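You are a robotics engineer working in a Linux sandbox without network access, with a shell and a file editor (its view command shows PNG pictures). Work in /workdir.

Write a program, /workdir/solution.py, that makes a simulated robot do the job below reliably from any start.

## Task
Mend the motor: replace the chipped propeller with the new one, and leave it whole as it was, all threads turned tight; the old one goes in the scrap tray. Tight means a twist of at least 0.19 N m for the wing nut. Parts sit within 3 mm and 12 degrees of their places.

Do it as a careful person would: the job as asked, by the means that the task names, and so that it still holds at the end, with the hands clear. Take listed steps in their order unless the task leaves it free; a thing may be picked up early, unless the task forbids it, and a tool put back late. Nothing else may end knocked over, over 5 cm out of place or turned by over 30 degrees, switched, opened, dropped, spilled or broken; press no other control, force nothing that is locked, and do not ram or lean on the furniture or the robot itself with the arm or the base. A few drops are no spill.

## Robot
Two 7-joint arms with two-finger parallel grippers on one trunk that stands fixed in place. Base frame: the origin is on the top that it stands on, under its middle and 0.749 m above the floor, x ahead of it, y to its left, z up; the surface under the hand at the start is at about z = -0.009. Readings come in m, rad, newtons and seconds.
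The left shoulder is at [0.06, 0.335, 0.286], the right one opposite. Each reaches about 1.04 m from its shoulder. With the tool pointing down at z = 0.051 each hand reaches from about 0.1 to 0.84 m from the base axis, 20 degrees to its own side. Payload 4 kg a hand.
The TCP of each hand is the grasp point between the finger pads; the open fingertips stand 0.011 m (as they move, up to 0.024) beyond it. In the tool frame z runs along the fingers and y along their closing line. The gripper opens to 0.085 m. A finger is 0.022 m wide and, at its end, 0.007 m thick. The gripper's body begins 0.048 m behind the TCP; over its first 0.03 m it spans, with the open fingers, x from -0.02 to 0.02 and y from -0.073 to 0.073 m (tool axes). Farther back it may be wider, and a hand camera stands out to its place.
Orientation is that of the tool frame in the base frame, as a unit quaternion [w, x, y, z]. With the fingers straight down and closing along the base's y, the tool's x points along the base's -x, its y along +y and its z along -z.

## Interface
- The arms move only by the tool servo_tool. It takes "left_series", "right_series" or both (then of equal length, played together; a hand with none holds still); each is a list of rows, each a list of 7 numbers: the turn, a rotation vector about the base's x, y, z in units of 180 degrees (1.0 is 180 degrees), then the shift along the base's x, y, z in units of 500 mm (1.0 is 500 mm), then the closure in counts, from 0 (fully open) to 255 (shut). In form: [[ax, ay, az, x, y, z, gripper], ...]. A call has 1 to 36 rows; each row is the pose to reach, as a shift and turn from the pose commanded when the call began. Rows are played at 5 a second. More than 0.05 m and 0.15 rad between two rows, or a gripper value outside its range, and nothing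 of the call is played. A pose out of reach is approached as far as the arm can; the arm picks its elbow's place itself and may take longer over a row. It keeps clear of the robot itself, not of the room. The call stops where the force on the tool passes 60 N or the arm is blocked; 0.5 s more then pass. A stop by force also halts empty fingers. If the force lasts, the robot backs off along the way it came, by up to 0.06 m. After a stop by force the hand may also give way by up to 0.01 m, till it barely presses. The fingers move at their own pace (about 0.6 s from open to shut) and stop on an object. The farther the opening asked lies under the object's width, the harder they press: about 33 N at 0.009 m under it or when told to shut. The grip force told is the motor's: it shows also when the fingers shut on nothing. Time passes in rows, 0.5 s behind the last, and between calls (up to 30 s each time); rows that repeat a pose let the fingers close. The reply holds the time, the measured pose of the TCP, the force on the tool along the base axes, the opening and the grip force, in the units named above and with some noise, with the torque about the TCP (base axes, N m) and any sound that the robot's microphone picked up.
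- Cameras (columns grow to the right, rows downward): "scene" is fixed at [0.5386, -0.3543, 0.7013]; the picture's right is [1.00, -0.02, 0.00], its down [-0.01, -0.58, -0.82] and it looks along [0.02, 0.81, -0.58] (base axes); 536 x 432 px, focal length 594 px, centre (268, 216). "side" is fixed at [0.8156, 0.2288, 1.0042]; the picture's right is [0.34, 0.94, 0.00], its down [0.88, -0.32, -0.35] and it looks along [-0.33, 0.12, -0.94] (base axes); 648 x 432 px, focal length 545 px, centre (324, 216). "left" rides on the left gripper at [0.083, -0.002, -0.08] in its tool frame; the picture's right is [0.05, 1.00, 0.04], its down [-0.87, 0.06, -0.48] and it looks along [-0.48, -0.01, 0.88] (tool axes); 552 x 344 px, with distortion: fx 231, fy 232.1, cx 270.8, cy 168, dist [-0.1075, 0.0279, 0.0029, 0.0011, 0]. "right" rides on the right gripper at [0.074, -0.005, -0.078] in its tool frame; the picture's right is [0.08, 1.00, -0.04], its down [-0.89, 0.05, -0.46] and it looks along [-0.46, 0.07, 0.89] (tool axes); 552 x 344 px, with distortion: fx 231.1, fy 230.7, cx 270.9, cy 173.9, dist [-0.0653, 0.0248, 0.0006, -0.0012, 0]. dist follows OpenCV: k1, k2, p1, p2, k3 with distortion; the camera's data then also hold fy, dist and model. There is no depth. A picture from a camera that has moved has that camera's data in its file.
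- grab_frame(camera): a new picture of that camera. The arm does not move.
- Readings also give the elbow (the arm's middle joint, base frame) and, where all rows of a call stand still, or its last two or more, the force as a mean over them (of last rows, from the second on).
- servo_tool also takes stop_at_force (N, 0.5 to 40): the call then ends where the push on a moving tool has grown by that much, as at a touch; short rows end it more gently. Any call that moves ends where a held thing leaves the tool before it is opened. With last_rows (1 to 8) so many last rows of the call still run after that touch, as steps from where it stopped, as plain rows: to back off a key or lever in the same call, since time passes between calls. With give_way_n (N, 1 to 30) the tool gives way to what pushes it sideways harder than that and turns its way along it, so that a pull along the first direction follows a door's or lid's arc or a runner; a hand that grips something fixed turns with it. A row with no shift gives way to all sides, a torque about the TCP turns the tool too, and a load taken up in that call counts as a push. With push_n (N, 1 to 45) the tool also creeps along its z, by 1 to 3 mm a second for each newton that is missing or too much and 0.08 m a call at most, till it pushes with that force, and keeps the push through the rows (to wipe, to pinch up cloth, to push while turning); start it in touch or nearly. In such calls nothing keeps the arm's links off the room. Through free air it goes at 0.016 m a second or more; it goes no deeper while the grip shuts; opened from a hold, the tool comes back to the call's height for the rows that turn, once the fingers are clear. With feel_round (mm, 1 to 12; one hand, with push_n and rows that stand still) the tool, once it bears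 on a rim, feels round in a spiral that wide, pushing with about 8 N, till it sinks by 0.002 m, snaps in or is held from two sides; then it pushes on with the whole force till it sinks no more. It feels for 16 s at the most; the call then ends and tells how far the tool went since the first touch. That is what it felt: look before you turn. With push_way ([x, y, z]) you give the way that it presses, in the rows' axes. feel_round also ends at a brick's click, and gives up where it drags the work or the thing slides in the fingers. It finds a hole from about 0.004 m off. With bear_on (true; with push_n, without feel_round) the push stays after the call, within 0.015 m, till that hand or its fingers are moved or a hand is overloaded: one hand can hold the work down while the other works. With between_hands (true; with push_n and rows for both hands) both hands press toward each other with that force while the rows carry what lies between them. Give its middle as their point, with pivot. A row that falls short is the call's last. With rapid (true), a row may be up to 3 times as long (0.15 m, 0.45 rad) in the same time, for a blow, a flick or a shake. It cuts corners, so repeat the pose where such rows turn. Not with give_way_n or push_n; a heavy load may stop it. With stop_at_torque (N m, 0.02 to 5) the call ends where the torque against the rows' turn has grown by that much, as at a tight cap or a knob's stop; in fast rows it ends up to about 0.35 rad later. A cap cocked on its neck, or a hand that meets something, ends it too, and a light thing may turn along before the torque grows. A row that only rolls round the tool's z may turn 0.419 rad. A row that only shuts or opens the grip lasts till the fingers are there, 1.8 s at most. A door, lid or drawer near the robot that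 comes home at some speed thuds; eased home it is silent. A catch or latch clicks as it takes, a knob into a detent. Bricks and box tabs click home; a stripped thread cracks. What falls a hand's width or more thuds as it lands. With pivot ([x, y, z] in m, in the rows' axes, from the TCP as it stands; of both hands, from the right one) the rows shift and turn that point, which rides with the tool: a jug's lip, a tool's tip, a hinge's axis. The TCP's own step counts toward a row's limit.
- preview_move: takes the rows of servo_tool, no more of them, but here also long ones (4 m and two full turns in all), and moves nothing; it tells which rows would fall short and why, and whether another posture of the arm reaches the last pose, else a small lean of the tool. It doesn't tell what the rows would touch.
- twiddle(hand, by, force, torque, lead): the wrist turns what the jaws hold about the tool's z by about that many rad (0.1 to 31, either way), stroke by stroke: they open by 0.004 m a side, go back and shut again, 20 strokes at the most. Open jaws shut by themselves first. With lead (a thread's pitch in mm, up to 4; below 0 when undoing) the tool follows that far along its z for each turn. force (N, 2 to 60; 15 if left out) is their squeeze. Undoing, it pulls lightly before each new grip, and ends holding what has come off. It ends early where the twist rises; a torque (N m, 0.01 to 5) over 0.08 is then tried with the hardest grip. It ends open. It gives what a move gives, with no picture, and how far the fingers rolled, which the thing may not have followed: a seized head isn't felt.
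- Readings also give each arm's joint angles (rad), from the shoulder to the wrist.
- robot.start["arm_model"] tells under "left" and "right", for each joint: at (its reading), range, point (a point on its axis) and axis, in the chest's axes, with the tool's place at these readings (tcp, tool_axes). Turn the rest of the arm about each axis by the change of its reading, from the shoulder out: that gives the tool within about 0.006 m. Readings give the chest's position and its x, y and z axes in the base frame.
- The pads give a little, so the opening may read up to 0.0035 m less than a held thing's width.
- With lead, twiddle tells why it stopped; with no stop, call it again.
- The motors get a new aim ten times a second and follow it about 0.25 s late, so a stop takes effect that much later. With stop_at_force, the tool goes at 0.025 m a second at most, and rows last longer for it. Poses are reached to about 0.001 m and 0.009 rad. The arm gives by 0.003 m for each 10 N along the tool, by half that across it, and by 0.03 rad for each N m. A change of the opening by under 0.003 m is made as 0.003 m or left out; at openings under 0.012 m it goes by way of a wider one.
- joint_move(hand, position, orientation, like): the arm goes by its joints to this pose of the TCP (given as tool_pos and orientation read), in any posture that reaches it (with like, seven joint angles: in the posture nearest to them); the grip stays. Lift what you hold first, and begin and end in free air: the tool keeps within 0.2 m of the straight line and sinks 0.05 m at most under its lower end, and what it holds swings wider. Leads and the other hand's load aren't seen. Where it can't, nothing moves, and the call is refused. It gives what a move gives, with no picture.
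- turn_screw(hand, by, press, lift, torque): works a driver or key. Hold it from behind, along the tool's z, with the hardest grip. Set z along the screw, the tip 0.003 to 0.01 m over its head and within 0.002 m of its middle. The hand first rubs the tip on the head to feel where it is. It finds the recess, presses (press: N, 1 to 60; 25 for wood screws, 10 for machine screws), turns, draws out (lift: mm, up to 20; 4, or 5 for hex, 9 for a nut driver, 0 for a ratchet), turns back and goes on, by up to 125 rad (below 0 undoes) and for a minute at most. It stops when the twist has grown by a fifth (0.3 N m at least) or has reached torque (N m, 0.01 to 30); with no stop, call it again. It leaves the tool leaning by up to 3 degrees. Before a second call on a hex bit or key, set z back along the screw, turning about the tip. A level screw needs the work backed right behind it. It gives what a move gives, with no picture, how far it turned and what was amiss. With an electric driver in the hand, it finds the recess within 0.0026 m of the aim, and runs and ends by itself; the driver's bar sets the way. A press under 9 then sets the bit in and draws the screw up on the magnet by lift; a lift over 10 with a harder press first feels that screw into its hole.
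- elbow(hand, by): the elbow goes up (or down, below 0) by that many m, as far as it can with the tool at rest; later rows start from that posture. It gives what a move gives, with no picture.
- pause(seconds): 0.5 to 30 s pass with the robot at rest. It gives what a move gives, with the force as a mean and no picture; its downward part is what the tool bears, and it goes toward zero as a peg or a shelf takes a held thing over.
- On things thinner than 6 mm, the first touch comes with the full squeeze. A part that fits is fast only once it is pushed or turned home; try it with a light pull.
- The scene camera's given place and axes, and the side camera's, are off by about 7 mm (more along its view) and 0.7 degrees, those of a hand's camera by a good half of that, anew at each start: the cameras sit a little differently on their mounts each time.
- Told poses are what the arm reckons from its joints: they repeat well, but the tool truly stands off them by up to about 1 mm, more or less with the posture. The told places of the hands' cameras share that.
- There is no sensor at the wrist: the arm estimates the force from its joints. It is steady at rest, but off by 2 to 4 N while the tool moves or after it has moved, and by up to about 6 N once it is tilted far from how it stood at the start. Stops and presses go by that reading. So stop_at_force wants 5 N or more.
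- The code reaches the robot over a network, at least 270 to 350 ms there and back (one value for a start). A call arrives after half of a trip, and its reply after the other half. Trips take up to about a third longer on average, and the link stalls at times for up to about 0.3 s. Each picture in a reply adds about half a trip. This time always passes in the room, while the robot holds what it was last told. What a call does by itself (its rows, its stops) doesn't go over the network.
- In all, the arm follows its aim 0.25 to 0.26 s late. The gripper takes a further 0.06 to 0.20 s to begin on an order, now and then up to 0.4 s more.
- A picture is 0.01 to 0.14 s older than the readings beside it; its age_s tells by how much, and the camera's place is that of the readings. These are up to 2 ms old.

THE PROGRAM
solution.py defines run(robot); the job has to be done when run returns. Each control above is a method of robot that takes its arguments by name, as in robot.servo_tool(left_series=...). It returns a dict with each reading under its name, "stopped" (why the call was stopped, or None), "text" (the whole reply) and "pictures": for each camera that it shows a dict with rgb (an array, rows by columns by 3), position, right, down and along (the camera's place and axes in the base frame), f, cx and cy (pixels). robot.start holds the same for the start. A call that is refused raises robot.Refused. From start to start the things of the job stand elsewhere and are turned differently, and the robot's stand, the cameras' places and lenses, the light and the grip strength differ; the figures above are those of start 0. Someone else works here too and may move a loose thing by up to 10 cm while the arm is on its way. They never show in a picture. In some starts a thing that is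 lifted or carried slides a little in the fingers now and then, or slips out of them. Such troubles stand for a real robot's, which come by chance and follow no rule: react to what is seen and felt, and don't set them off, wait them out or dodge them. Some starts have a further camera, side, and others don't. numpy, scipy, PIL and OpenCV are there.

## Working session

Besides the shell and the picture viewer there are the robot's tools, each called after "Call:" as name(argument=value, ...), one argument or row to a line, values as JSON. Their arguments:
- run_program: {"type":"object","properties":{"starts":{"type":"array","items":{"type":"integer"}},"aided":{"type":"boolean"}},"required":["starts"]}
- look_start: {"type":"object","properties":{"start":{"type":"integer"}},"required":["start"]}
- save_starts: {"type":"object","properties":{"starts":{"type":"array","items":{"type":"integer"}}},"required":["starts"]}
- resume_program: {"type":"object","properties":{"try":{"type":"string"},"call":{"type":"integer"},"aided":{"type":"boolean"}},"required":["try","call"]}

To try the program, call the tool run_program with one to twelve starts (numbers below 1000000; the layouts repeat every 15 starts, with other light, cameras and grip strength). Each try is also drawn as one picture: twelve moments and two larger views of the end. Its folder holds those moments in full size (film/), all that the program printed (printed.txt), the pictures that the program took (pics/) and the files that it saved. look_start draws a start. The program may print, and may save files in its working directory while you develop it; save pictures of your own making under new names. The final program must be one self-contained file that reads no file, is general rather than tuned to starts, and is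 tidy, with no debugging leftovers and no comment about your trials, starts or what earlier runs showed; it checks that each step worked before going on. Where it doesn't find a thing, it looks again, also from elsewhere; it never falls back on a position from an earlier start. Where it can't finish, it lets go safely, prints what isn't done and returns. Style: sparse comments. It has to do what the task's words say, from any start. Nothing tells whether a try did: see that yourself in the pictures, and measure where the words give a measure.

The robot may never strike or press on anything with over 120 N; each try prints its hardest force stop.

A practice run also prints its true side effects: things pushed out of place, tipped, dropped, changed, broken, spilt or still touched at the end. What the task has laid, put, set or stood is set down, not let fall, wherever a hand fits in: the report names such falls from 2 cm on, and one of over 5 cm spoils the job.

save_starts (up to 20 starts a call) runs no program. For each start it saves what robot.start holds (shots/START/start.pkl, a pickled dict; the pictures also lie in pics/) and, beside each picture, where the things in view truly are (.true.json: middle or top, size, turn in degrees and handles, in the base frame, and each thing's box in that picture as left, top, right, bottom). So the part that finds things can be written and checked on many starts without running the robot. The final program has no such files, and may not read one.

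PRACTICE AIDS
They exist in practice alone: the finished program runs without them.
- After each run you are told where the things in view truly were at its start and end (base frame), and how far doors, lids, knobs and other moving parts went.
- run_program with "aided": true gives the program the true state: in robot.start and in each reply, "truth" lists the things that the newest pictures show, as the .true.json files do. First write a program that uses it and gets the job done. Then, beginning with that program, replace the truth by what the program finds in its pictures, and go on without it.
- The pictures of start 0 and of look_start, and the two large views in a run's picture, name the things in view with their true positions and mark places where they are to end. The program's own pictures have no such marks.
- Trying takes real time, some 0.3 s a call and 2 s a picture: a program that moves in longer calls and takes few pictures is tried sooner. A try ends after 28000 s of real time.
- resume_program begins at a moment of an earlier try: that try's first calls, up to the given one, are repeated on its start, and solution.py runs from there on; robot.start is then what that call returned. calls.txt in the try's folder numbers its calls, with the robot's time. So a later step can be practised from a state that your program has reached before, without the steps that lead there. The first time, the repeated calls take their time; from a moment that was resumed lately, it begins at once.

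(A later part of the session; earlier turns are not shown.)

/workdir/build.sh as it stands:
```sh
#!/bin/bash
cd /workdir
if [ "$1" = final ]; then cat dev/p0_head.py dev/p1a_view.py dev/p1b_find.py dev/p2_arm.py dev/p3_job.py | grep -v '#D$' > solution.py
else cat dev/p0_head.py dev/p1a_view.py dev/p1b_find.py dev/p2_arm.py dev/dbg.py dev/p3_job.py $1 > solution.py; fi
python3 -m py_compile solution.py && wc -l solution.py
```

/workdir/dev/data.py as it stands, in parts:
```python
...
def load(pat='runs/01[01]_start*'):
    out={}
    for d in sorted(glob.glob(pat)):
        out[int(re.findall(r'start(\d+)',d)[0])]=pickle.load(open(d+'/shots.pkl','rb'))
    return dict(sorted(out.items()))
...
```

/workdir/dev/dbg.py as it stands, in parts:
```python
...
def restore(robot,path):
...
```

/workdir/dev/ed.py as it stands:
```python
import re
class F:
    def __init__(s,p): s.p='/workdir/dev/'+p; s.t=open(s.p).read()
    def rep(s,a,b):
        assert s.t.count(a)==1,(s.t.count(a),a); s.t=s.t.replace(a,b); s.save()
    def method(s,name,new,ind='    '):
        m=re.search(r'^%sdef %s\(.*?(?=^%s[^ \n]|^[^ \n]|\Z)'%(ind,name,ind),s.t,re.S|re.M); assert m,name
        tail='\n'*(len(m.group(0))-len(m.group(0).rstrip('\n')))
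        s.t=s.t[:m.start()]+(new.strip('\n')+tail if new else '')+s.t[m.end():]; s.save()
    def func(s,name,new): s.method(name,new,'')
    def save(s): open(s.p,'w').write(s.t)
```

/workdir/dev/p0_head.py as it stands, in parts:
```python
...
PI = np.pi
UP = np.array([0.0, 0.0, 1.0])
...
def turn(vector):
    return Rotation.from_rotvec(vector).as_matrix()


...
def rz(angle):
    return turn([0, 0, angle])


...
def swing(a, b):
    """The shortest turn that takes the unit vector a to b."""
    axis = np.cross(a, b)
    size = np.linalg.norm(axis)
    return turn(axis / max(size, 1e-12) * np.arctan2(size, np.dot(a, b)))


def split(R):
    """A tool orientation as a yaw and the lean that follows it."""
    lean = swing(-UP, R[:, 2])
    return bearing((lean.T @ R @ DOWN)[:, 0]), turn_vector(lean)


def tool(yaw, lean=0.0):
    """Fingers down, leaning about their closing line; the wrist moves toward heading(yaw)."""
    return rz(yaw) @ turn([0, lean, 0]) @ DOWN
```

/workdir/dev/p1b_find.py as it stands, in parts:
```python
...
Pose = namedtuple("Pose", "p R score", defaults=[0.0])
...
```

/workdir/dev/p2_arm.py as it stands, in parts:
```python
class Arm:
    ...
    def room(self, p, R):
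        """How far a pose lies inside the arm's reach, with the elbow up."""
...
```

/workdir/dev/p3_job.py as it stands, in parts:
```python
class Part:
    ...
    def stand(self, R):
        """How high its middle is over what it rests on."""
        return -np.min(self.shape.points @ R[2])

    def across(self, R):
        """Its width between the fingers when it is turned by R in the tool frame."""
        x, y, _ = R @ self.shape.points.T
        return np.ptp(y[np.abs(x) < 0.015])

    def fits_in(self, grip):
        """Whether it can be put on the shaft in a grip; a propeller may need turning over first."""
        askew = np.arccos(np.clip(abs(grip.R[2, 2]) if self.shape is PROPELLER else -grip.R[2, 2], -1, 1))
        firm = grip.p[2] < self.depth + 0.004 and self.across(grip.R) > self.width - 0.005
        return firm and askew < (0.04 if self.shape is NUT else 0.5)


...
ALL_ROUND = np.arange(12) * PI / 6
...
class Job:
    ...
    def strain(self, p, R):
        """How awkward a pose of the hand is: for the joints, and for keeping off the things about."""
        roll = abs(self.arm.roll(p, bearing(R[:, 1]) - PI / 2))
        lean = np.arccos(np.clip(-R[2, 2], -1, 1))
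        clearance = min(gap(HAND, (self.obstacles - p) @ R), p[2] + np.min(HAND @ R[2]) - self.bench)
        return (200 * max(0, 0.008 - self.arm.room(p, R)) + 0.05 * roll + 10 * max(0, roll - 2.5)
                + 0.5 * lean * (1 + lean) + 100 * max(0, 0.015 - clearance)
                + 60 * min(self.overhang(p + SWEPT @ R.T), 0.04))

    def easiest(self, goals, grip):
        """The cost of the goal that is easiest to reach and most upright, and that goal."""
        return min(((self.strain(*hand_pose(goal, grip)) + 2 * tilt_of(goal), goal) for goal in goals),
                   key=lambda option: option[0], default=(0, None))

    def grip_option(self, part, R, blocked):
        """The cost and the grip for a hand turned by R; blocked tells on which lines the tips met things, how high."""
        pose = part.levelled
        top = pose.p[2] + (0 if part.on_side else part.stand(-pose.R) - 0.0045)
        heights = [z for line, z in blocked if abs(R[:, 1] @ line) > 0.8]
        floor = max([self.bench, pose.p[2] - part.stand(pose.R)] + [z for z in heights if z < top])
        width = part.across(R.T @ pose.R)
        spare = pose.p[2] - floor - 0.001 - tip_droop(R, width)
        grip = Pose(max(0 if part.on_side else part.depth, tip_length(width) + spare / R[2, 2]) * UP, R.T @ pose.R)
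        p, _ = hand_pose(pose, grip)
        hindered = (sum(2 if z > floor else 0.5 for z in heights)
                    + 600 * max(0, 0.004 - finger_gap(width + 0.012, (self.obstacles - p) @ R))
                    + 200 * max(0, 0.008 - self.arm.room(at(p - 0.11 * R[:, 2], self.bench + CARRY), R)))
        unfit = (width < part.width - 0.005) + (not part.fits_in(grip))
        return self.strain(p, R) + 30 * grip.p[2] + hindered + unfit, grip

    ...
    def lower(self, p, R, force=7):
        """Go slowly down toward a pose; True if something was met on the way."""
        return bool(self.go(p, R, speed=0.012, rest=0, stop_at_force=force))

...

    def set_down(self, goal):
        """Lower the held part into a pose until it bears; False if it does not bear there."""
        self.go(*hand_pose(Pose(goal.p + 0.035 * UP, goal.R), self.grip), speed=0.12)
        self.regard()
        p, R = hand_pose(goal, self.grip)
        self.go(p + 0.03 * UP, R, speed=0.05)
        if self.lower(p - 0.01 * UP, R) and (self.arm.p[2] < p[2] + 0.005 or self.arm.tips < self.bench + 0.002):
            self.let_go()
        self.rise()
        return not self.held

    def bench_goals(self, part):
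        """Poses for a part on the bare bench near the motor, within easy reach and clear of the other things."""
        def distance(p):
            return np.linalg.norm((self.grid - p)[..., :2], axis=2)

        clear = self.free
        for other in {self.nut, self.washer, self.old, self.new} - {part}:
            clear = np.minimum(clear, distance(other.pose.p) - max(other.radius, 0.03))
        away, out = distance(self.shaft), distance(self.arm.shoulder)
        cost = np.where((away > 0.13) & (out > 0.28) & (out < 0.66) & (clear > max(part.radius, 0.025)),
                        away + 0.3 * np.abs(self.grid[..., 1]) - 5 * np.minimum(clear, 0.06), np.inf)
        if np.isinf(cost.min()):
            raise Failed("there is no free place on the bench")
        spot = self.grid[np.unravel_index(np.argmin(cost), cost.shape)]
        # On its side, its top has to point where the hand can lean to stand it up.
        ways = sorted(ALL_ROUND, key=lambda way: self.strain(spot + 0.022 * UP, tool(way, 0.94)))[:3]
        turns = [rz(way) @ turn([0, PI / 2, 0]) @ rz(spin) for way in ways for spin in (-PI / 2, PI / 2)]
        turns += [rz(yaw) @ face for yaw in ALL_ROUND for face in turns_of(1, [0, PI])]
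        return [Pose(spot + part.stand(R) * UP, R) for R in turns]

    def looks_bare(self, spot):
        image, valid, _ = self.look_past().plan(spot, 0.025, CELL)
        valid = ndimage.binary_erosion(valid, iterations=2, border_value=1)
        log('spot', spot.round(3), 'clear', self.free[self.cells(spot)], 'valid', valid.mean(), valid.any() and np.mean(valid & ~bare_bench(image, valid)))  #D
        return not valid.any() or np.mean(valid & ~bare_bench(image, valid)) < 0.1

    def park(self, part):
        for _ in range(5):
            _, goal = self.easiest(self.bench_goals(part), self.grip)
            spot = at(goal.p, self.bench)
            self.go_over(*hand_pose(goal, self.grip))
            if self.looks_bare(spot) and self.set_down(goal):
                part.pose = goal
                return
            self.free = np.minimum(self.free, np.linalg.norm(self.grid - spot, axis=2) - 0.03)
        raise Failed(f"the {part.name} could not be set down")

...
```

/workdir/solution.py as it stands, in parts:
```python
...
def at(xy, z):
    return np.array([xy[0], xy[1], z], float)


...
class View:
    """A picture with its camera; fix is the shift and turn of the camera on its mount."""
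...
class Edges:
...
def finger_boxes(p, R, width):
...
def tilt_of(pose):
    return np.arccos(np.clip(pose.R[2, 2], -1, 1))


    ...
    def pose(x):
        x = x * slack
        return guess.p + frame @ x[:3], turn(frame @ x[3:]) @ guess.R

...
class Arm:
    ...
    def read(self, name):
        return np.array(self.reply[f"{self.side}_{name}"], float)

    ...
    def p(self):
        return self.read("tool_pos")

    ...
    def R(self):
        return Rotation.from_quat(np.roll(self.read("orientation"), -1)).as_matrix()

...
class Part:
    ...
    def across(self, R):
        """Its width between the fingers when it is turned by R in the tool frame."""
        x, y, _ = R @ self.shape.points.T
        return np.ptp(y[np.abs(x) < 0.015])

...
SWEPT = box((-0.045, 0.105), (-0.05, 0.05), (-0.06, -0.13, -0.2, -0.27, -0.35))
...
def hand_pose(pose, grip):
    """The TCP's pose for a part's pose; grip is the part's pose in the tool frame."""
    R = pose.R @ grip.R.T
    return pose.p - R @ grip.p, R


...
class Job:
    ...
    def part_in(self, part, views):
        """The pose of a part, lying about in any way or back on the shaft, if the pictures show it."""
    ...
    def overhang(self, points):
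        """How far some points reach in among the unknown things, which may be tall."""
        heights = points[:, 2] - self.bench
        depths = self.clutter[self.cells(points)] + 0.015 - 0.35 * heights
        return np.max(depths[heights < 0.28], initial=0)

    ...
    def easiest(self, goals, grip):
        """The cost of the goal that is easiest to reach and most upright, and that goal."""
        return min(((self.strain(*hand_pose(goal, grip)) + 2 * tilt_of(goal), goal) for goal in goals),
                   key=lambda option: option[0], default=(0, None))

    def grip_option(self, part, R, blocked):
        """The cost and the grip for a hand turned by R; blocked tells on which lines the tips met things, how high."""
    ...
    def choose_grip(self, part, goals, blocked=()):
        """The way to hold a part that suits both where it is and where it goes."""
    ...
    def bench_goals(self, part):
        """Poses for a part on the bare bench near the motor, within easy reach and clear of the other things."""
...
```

```bash
cd /workdir && cat > dev/x8.py <<'EOF'


def run(robot):
    print(robot.start['text'][:900])
    job=restore(robot,'/workdir/runs/056_start1001/state_screw_on_wing_nut.pkl')
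    for a in job.arms: a.aim=(a.p,a.R)
    a=job.arm; print(a.p,np.degrees(split(a.R)[1]),'tips',a.tips-job.bench,job.bench)
    for c in ('right','scene','side'):
        try: r=robot.grab_frame(camera=c); print([ (t['name'],t.get('centre'),t.get('tilt'),t.get('yaw')) for t in r['truth'] if 'nut' in t['name']])
        except Exception as e: print(e)
EOF
./build.sh dev/x8.py
```

```text
1497 solution.py
```

Call:
resume_program(
  try="055_start1001",
  call=264,
  aided=true,
)

```text
start 1001: the program ran to its end; ended at 575 s after 3 calls; force stops 0; side effects: tp nut is still touched; picture: runs/057_start1001/film.png
truly, at the start (base frame, m): new propeller middle [0.158, -0.123, 0.015], turned 176.0 degrees; zinc anode washer middle [0.23, -0.372, 0.107], turned -84.0 degrees; wing nut middle [0.23, -0.372, 0.122], turned -84.0 degrees; chipped propeller middle [0.23, -0.372, 0.085], turned -84.0 degrees; scrap tray top [0.275, -0.565, 0.002], turned -93.0 degrees; leaflet middle [0.516, -0.246, 0.131], turned -80.0 degrees; scrap tray middle [0.275, -0.565, 0.009], turned -93.0 degrees; yellow plug middle [0.367, 0.099, 0.006], turned -104.0 degrees
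truly, at the end (base frame, m): new propeller middle [0.23, -0.373, 0.085], turned 96.0 degrees; zinc anode washer middle [0.23, -0.372, 0.107], turned -65.0 degrees; wing nut middle [0.326, -0.143, 0.016], turned -99.0 degrees; chipped propeller middle [0.279, -0.563, 0.019], turned -3.0 degrees; scrap tray top [0.275, -0.565, 0.002], turned -93.0 degrees; leaflet middle [0.516, -0.246, 0.131], turned -80.0 degrees; yellow plug middle [0.367, 0.099, 0.006], turned -104.0 degrees; scrap tray middle [0.275, -0.565, 0.009], turned -93.0 degrees
time: 573.1
left_tool_pos: [0.36, 0.33, 0.4196]
left_orientation: [-0.002, -0.496, 0.868, 0.001]
left_force: [-0.3, -1.1, 0.2]
left_moment: [0.11, -0.22, -0.22]
left_opening: 0.0851
left_grip_force: 0.1
left_joint angles: [0.082, -0.031, 0.084, 1.529, 0.002, 1.648, 2.105]
left_elbow: [0.048, 0.3359, 0.7061]
right_tool_pos: [0.3123, -0.1348, 0.0254]
right_orientation: [0.122, 0.851, -0.221, 0.461]
right_force: [-0.7, -0.3, 1.1]
right_moment: [-0.39, 0.28, 0.04]
right_opening: 0.0431
right_grip_force: 34.2
right_joint angles: [1.78, 1.056, 0.386, 2.244, 1.005, 0.646, -3.049]
right_elbow: [-0.0111, 0.031, 0.4911]
right hand out of reach, approached as far as the arm can: row 13 (row 13: the arm would meet the robot's body; short by 0.005 m and 0.0 rad)
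right joints allow a turn about the tool's z of: [0.0, -6.283]
chest position: [0.0, 0.0, 0.2858]
chest axes: [[1.0, 0.0, 0.0], [0.0, 1.0, 0
[ 0.3123 -0.1348  0.0254] [-27.9396572  -49.62361181   0.        ] tips 0.005539739211292586 -0.0012971791158285922
[('wing nut', [0.326, -0.143, 0.016], 1, -99.0)]
[('wing nut', [0.326, -0.143, 0.016], 1, -99.0)]
[('wing nut', [0.326, -0.143, 0.016], 1, -99.0)]
```

```bash
cd /tmp/w && cat > t.py <<'EOF'
import sys,pickle,glob,json
from PIL import Image
exec(open('/workdir/solution.py').read())
st=pickle.load(open(sorted(glob.glob('/workdir/shots/*/start.pkl'))[0],'rb'))
class Rb: start=st
job=restore(Rb,'/workdir/runs/056_start1001/state_screw_on_wing_nut.pkl')
M=pickle.load(open('/workdir/runs/056_start1001/meta.pkl','rb'))
f0=sorted(glob.glob('/workdir/runs/056_start1001/pics/*_right.json'))[-1]; j=json.load(open(f0)); m=M[-1]
A=np.column_stack([j['right'],j['down'],j['along']]); cR=A.T@m['R']; cp=(m['p']-j['position'])@A
def view(n,w=0.085):
    f='/workdir/runs/055_start1001/pics/%03d_right.'%n; j=json.load(open(f+'json')); j['rgb']=np.array(Image.open(f+'png').convert('RGB'))
    A=np.column_stack([j['right'],j['down'],j['along']])
    return View(j,job.fix,finger_boxes(j['position']+A@cp,A@cR,w))
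nut=job.nut
for k,ns in enumerate([(257,259,262),(316,319,321),(340,342,344),(363,365,368),(379,381,383)]):
    nut.pose=job.part_in(nut,[view(n) for n in ns])
    if k==1:
        for s in ([0.326,-0.235],[0.326,-0.143]): job.free=np.minimum(job.free,np.linalg.norm(job.grid-at(s,job.bench),axis=2)-0.03)
    print(ns,nut.pose.p.round(3),'axis',nut.pose.R[:,2].round(2),'x',nut.pose.R[:,0].round(2),round(nut.pose.score,2))
    goals=job.bench_goals(nut); g=job.choose_grip(nut,goals); p,R=hand_pose(nut.levelled,g); c,goal=job.easiest(goals,g)
    print('  width',nut.across(g.R).round(3),'lean',np.degrees(split(R)[1]).round(),'cost',job.grip_option(nut,R,())[0].round(2),'overhang',job.overhang(p+SWEPT@R.T).round(3),'goal',goal.p.round(3),np.degrees(tilt_of(goal)).round(),c.round(2),np.degrees(split(hand_pose(goal,g)[1])[1]).round())
EOF
python3 t.py
```

```text
(257, 259, 262) [ 0.264 -0.213  0.011] axis [-0.72 -0.69 -0.03] x [-0.61  0.66 -0.43] 0.64
  width 0.044 lean [-3.  3.  0.] cost 1.42 overhang 0.0 goal [ 0.331 -0.242  0.01 ] 90.0 3.27 [5. 3. 0.]
(316, 319, 321) [ 0.308 -0.233  0.01 ] axis [-0.92  0.38 -0.02] x [0.35 0.87 0.34] 0.81
  width 0.021 lean [-0. -1.  0.] cost 1.48 overhang 0.0 goal [ 0.296 -0.057  0.01 ] 90.0 3.15 [ 0. -0.  0.]
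(340, 342, 344) [ 0.399 -0.216  0.01 ] axis [-1.    0.   -0.01] x [-0.    0.94  0.34] 0.74
  width 0.021 lean [12. -1.  0.] cost 3.37 overhang 0.028 goal [ 0.296 -0.057  0.01 ] 90.0 3.38 [  0. -12.   0.]
(363, 365, 368) [ 0.398 -0.14   0.01 ] axis [0.94 0.33 0.01] x [-0.29  0.85 -0.44] 0.63
  width 0.044 lean [-12.  34.   0.] cost 4.43 overhang 0.183 goal [ 0.296 -0.057  0.009] 0.0 0.99 [-27. -47.   0.]
(379, 381, 383) [ 0.398 -0.14   0.011] axis [0.95 0.3  0.03] x [-0.25  0.86 -0.45] 0.6
  width 0.044 lean [-11.  35.   0.] cost 4.46 overhang 0.194 goal [ 0.296 -0.057  0.009] 0.0 0.91 [-26. -44.   0.]
```

```bash
cd /workdir/dev && cat > _e.py <<'EOF'
from ed import F
f=F('p3_job.py')
f.rep("unfit = (width < part.width - 0.005) + (not part.fits_in(grip))","unfit = 0.7 * (width < part.width - 0.005) + (not part.fits_in(grip))")
f.rep('''        return (200 * max(0, 0.008 - self.arm.room(p, R)) + 0.05 * roll + 10 * max(0, roll - 2.5)
                + 0.5 * lean * (1 + lean) + 100 * max(0, 0.015 - clearance)
                + 60 * min(self.overhang(p + SWEPT @ R.T), 0.04))''','''        overhang = self.overhang(p + SWEPT @ R.T)
        return (200 * max(0, 0.008 - self.arm.room(p, R)) + 0.05 * roll + 10 * max(0, roll - 2.5)
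                + 0.5 * lean * (1 + lean) + 100 * max(0, 0.015 - clearance) + 30 * (overhang + min(overhang, 0.04)))''')
f.rep("+ 2 * tilt_of(goal), goal)","+ 1.3 * tilt_of(goal) ** 2, goal)")
f.rep('''    def across(self, R):''','''    def settled(self, pose):
        """The pose that it rocks into when it is let go leaning on an edge."""
        p, R, _ = pose
        flat = Pose(at(p - 1.2 * self.half * R[:, 2], p[2] - self.stand(R) + self.half), swing(R[:, 2], UP) @ R)
        return flat if tilt_of(pose) < 0.6 else pose

    def across(self, R):''')
f.rep('''        ways = sorted(ALL_ROUND, key=lambda way: self.strain(spot + 0.022 * UP, tool(way, 0.94)))[:3]
        turns = [rz(way) @ turn([0, PI / 2, 0]) @ rz(spin) for way in ways for spin in (-PI / 2, PI / 2)]
''','''        best = sorted(ALL_ROUND, key=lambda way: self.strain(spot + 0.022 * UP, tool(way, 0.7)))[:3]
        turns = [rz(way) @ turn([0, tilt, 0]) @ rz(spin) for tilt, ways in ((PI / 2, best), (0.45, ALL_ROUND))
                 for way in ways for spin in (-PI / 2, PI / 2)]
''')
f.rep('''            if self.looks_bare(spot) and self.set_down(goal):
                part.pose = goal''','''            if self.looks_bare(spot) and self.set_down(goal, 0.01):
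                part.pose = part.settled(goal)''')
f.rep("and self.set_down(goal):","and self.set_down(goal, 0.005):")
f.rep('''    def set_down(self, goal):
        """Lower the held part into a pose until it bears; False if it does not bear there."""''','''    def set_down(self, goal, within):
        """Lower the held part into a pose until it bears; False if it does not bear close to it."""''')
f.rep("if self.lower(p - 0.01 * UP, R) and (self.arm.p[2] < p[2] + 0.005 or self.arm.tips < self.bench + 0.002):","if self.lower(p - 0.01 * UP, R) and self.arm.p[2] < p[2] + within:")
EOF
python3 _e.py; cd ..; ./build.sh; cd /tmp/w; python3 t.py
```

```text
1494 solution.py
(257, 259, 262) [ 0.264 -0.213  0.011] axis [-0.72 -0.69 -0.03] x [-0.61  0.66 -0.43] 0.64
  width 0.044 lean [-3.  3.  0.] cost 1.42 overhang 0.0 goal [ 0.331 -0.242  0.01 ] 90.0 3.33 [5. 3. 0.]
(316, 319, 321) [ 0.308 -0.233  0.01 ] axis [-0.92  0.38 -0.02] x [0.35 0.87 0.34] 0.81
  width 0.044 lean [-0. -1.  0.] cost 1.49 overhang 0.0 goal [ 0.296 -0.057  0.013] 26.0 1.55 [-56. -32.   0.]
(340, 342, 344) [ 0.399 -0.216  0.01 ] axis [-1.    0.   -0.01] x [-0.    0.94  0.34] 0.74
  width 0.044 lean [ -0. -19.   0.] cost 4.92 overhang 0.0 goal [ 0.296 -0.057  0.013] 26.0 1.04 [ -0. -46.   0.]
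(363, 365, 368) [ 0.398 -0.14   0.01 ] axis [0.94 0.33 0.01] x [-0.29  0.85 -0.44] 0.63
  width 0.044 lean [ 0. -0.  0.] cost 5.66 overhang 0.103 goal [ 0.296 -0.057  0.013] 26.0 1.55 [-56. -32.   0.]
(379, 381, 383) [ 0.398 -0.14   0.011] axis [0.95 0.3  0.03] x [-0.25  0.86 -0.45] 0.6
  width 0.044 lean [ 1. -2.  0.] cost 5.47 overhang 0.096 goal [ 0.296 -0.057  0.013] 26.0 1.55 [-56. -32.   0.]
```

```bash
cd /workdir && ls dev && cat build.sh && diff dev/p3_job.bak4 dev/p3_job.py; cat dev/x7.py
```

```text
_e.py
base.py
c1.py
cal.pkl
data.py
dbg.py
e1.py
e2.py
e3.py
e4.py
e5.py
e6.py
e7.py
ed.py
final_055.py
fitnut.py
fitprop.py
ik.py
lib0.py
p0_head.py
p1a_view.py
p1b_find.py
p2_arm.py
p3_job.bak1
p3_job.bak2
p3_job.bak3
p3_job.bak4
p3_job.py
prop.pkl
t_a.py
t_b.py
t_cal.py
t_free.py
t_geo.py
t_hand.py
t_lay.py
t_leg.py
t_lie.py
t_map.py
t_motor.py
t_part.py
t_peak.py
t_red.py
t_reg.py
t_tray.py
t_tray2.py
t_wash.py
x1.py
x2.py
x3.py
x4.py
x5.py
x6.py
x7.py
x8.py
#!/bin/bash
cd /workdir
if [ "$1" = final ]; then cat dev/p0_head.py dev/p1a_view.py dev/p1b_find.py dev/p2_arm.py dev/p3_job.py | grep -v '#D$' > solution.py
else cat dev/p0_head.py dev/p1a_view.py dev/p1b_find.py dev/p2_arm.py dev/dbg.py dev/p3_job.py $1 > solution.py; fi
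python3 -m py_compile solution.py && wc -l solution.py
23a24,29
>     def settled(self, pose):
>         """The pose that it rocks into when it is let go leaning on an edge."""
>         p, R, _ = pose
>         flat = Pose(at(p - 1.2 * self.half * R[:, 2], p[2] - self.stand(R) + self.half), swing(R[:, 2], UP) @ R)
>         return flat if tilt_of(pose) < 0.6 else pose
> 
288a295
>         overhang = self.overhang(p + SWEPT @ R.T)
290,291c297
<                 + 0.5 * lean * (1 + lean) + 100 * max(0, 0.015 - clearance)
<                 + 60 * min(self.overhang(p + SWEPT @ R.T), 0.04))
---
>                 + 0.5 * lean * (1 + lean) + 100 * max(0, 0.015 - clearance) + 30 * (overhang + min(overhang, 0.04)))
295c301
<         return min(((self.strain(*hand_pose(goal, grip)) + 2 * tilt_of(goal), goal) for goal in goals),
---
>         return min(((self.strain(*hand_pose(goal, grip)) + 1.3 * tilt_of(goal) ** 2, goal) for goal in goals),
311c317
<         unfit = (width < part.width - 0.005) + (not part.fits_in(grip))
---
>         unfit = 0.7 * (width < part.width - 0.005) + (not part.fits_in(grip))
525,526c531,532
<     def set_down(self, goal):
<         """Lower the held part into a pose until it bears; False if it does not bear there."""
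---
>     def set_down(self, goal, within):
>         """Lower the held part into a pose until it bears; False if it does not bear close to it."""
531c537
<         if self.lower(p - 0.01 * UP, R) and (self.arm.p[2] < p[2] + 0.005 or self.arm.tips < self.bench + 0.002):
---
>         if self.lower(p - 0.01 * UP, R) and self.arm.p[2] < p[2] + within:
551,552c557,559
<         ways = sorted(ALL_ROUND, key=lambda way: self.strain(spot + 0.022 * UP, tool(way, 0.94)))[:3]
<         turns = [rz(way) @ turn([0, PI / 2, 0]) @ rz(spin) for way in ways for spin in (-PI / 2, PI / 2)]
---
>         best = sorted(ALL_ROUND, key=lambda way: self.strain(spot + 0.022 * UP, tool(way, 0.7)))[:3]
>         turns = [rz(way) @ turn([0, tilt, 0]) @ rz(spin) for tilt, ways in ((PI / 2, best), (0.45, ALL_ROUND))
>                  for way in ways for spin in (-PI / 2, PI / 2)]
567,568c574,575
<             if self.looks_bare(spot) and self.set_down(goal):
<                 part.pose = goal
---
>             if self.looks_bare(spot) and self.set_down(goal, 0.01):
>                 part.pose = part.settled(goal)
610c617
<             if tray.score > 0.18 and span(tray.p, self.tray.p) < 0.01 and self.set_down(goal):
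---
>             if tray.score > 0.18 and span(tray.p, self.tray.p) < 0.01 and self.set_down(goal, 0.005):
def run(robot):
    rng=np.random.default_rng(int(abs(robot.start['left_tool_pos'][0]*1e4+robot.start['right_tool_pos'][2]*1e7)))
    job=Job(robot); job.survey(); part=job.nut
    def toss(part):
        _,goal=job.easiest(job.bench_goals(part),job.grip)
        p,R=hand_pose(goal,job.grip); job.go_over(p+at(rng.normal(0,0.02,2),0),R)
        job.go(job.arm.p-rng.uniform(0,0.08)*UP,turn(at(rng.normal(0,0.35,2),0))@R)
        job.arm.jaws(part.width+0.004); job.arm.jaws(part.width+0.01); job.arm.jaws(0); job.check_hold()
    try: job.transfer(part,toss)
    except Failed as e: print('END',e)
    job.withdraw()
```

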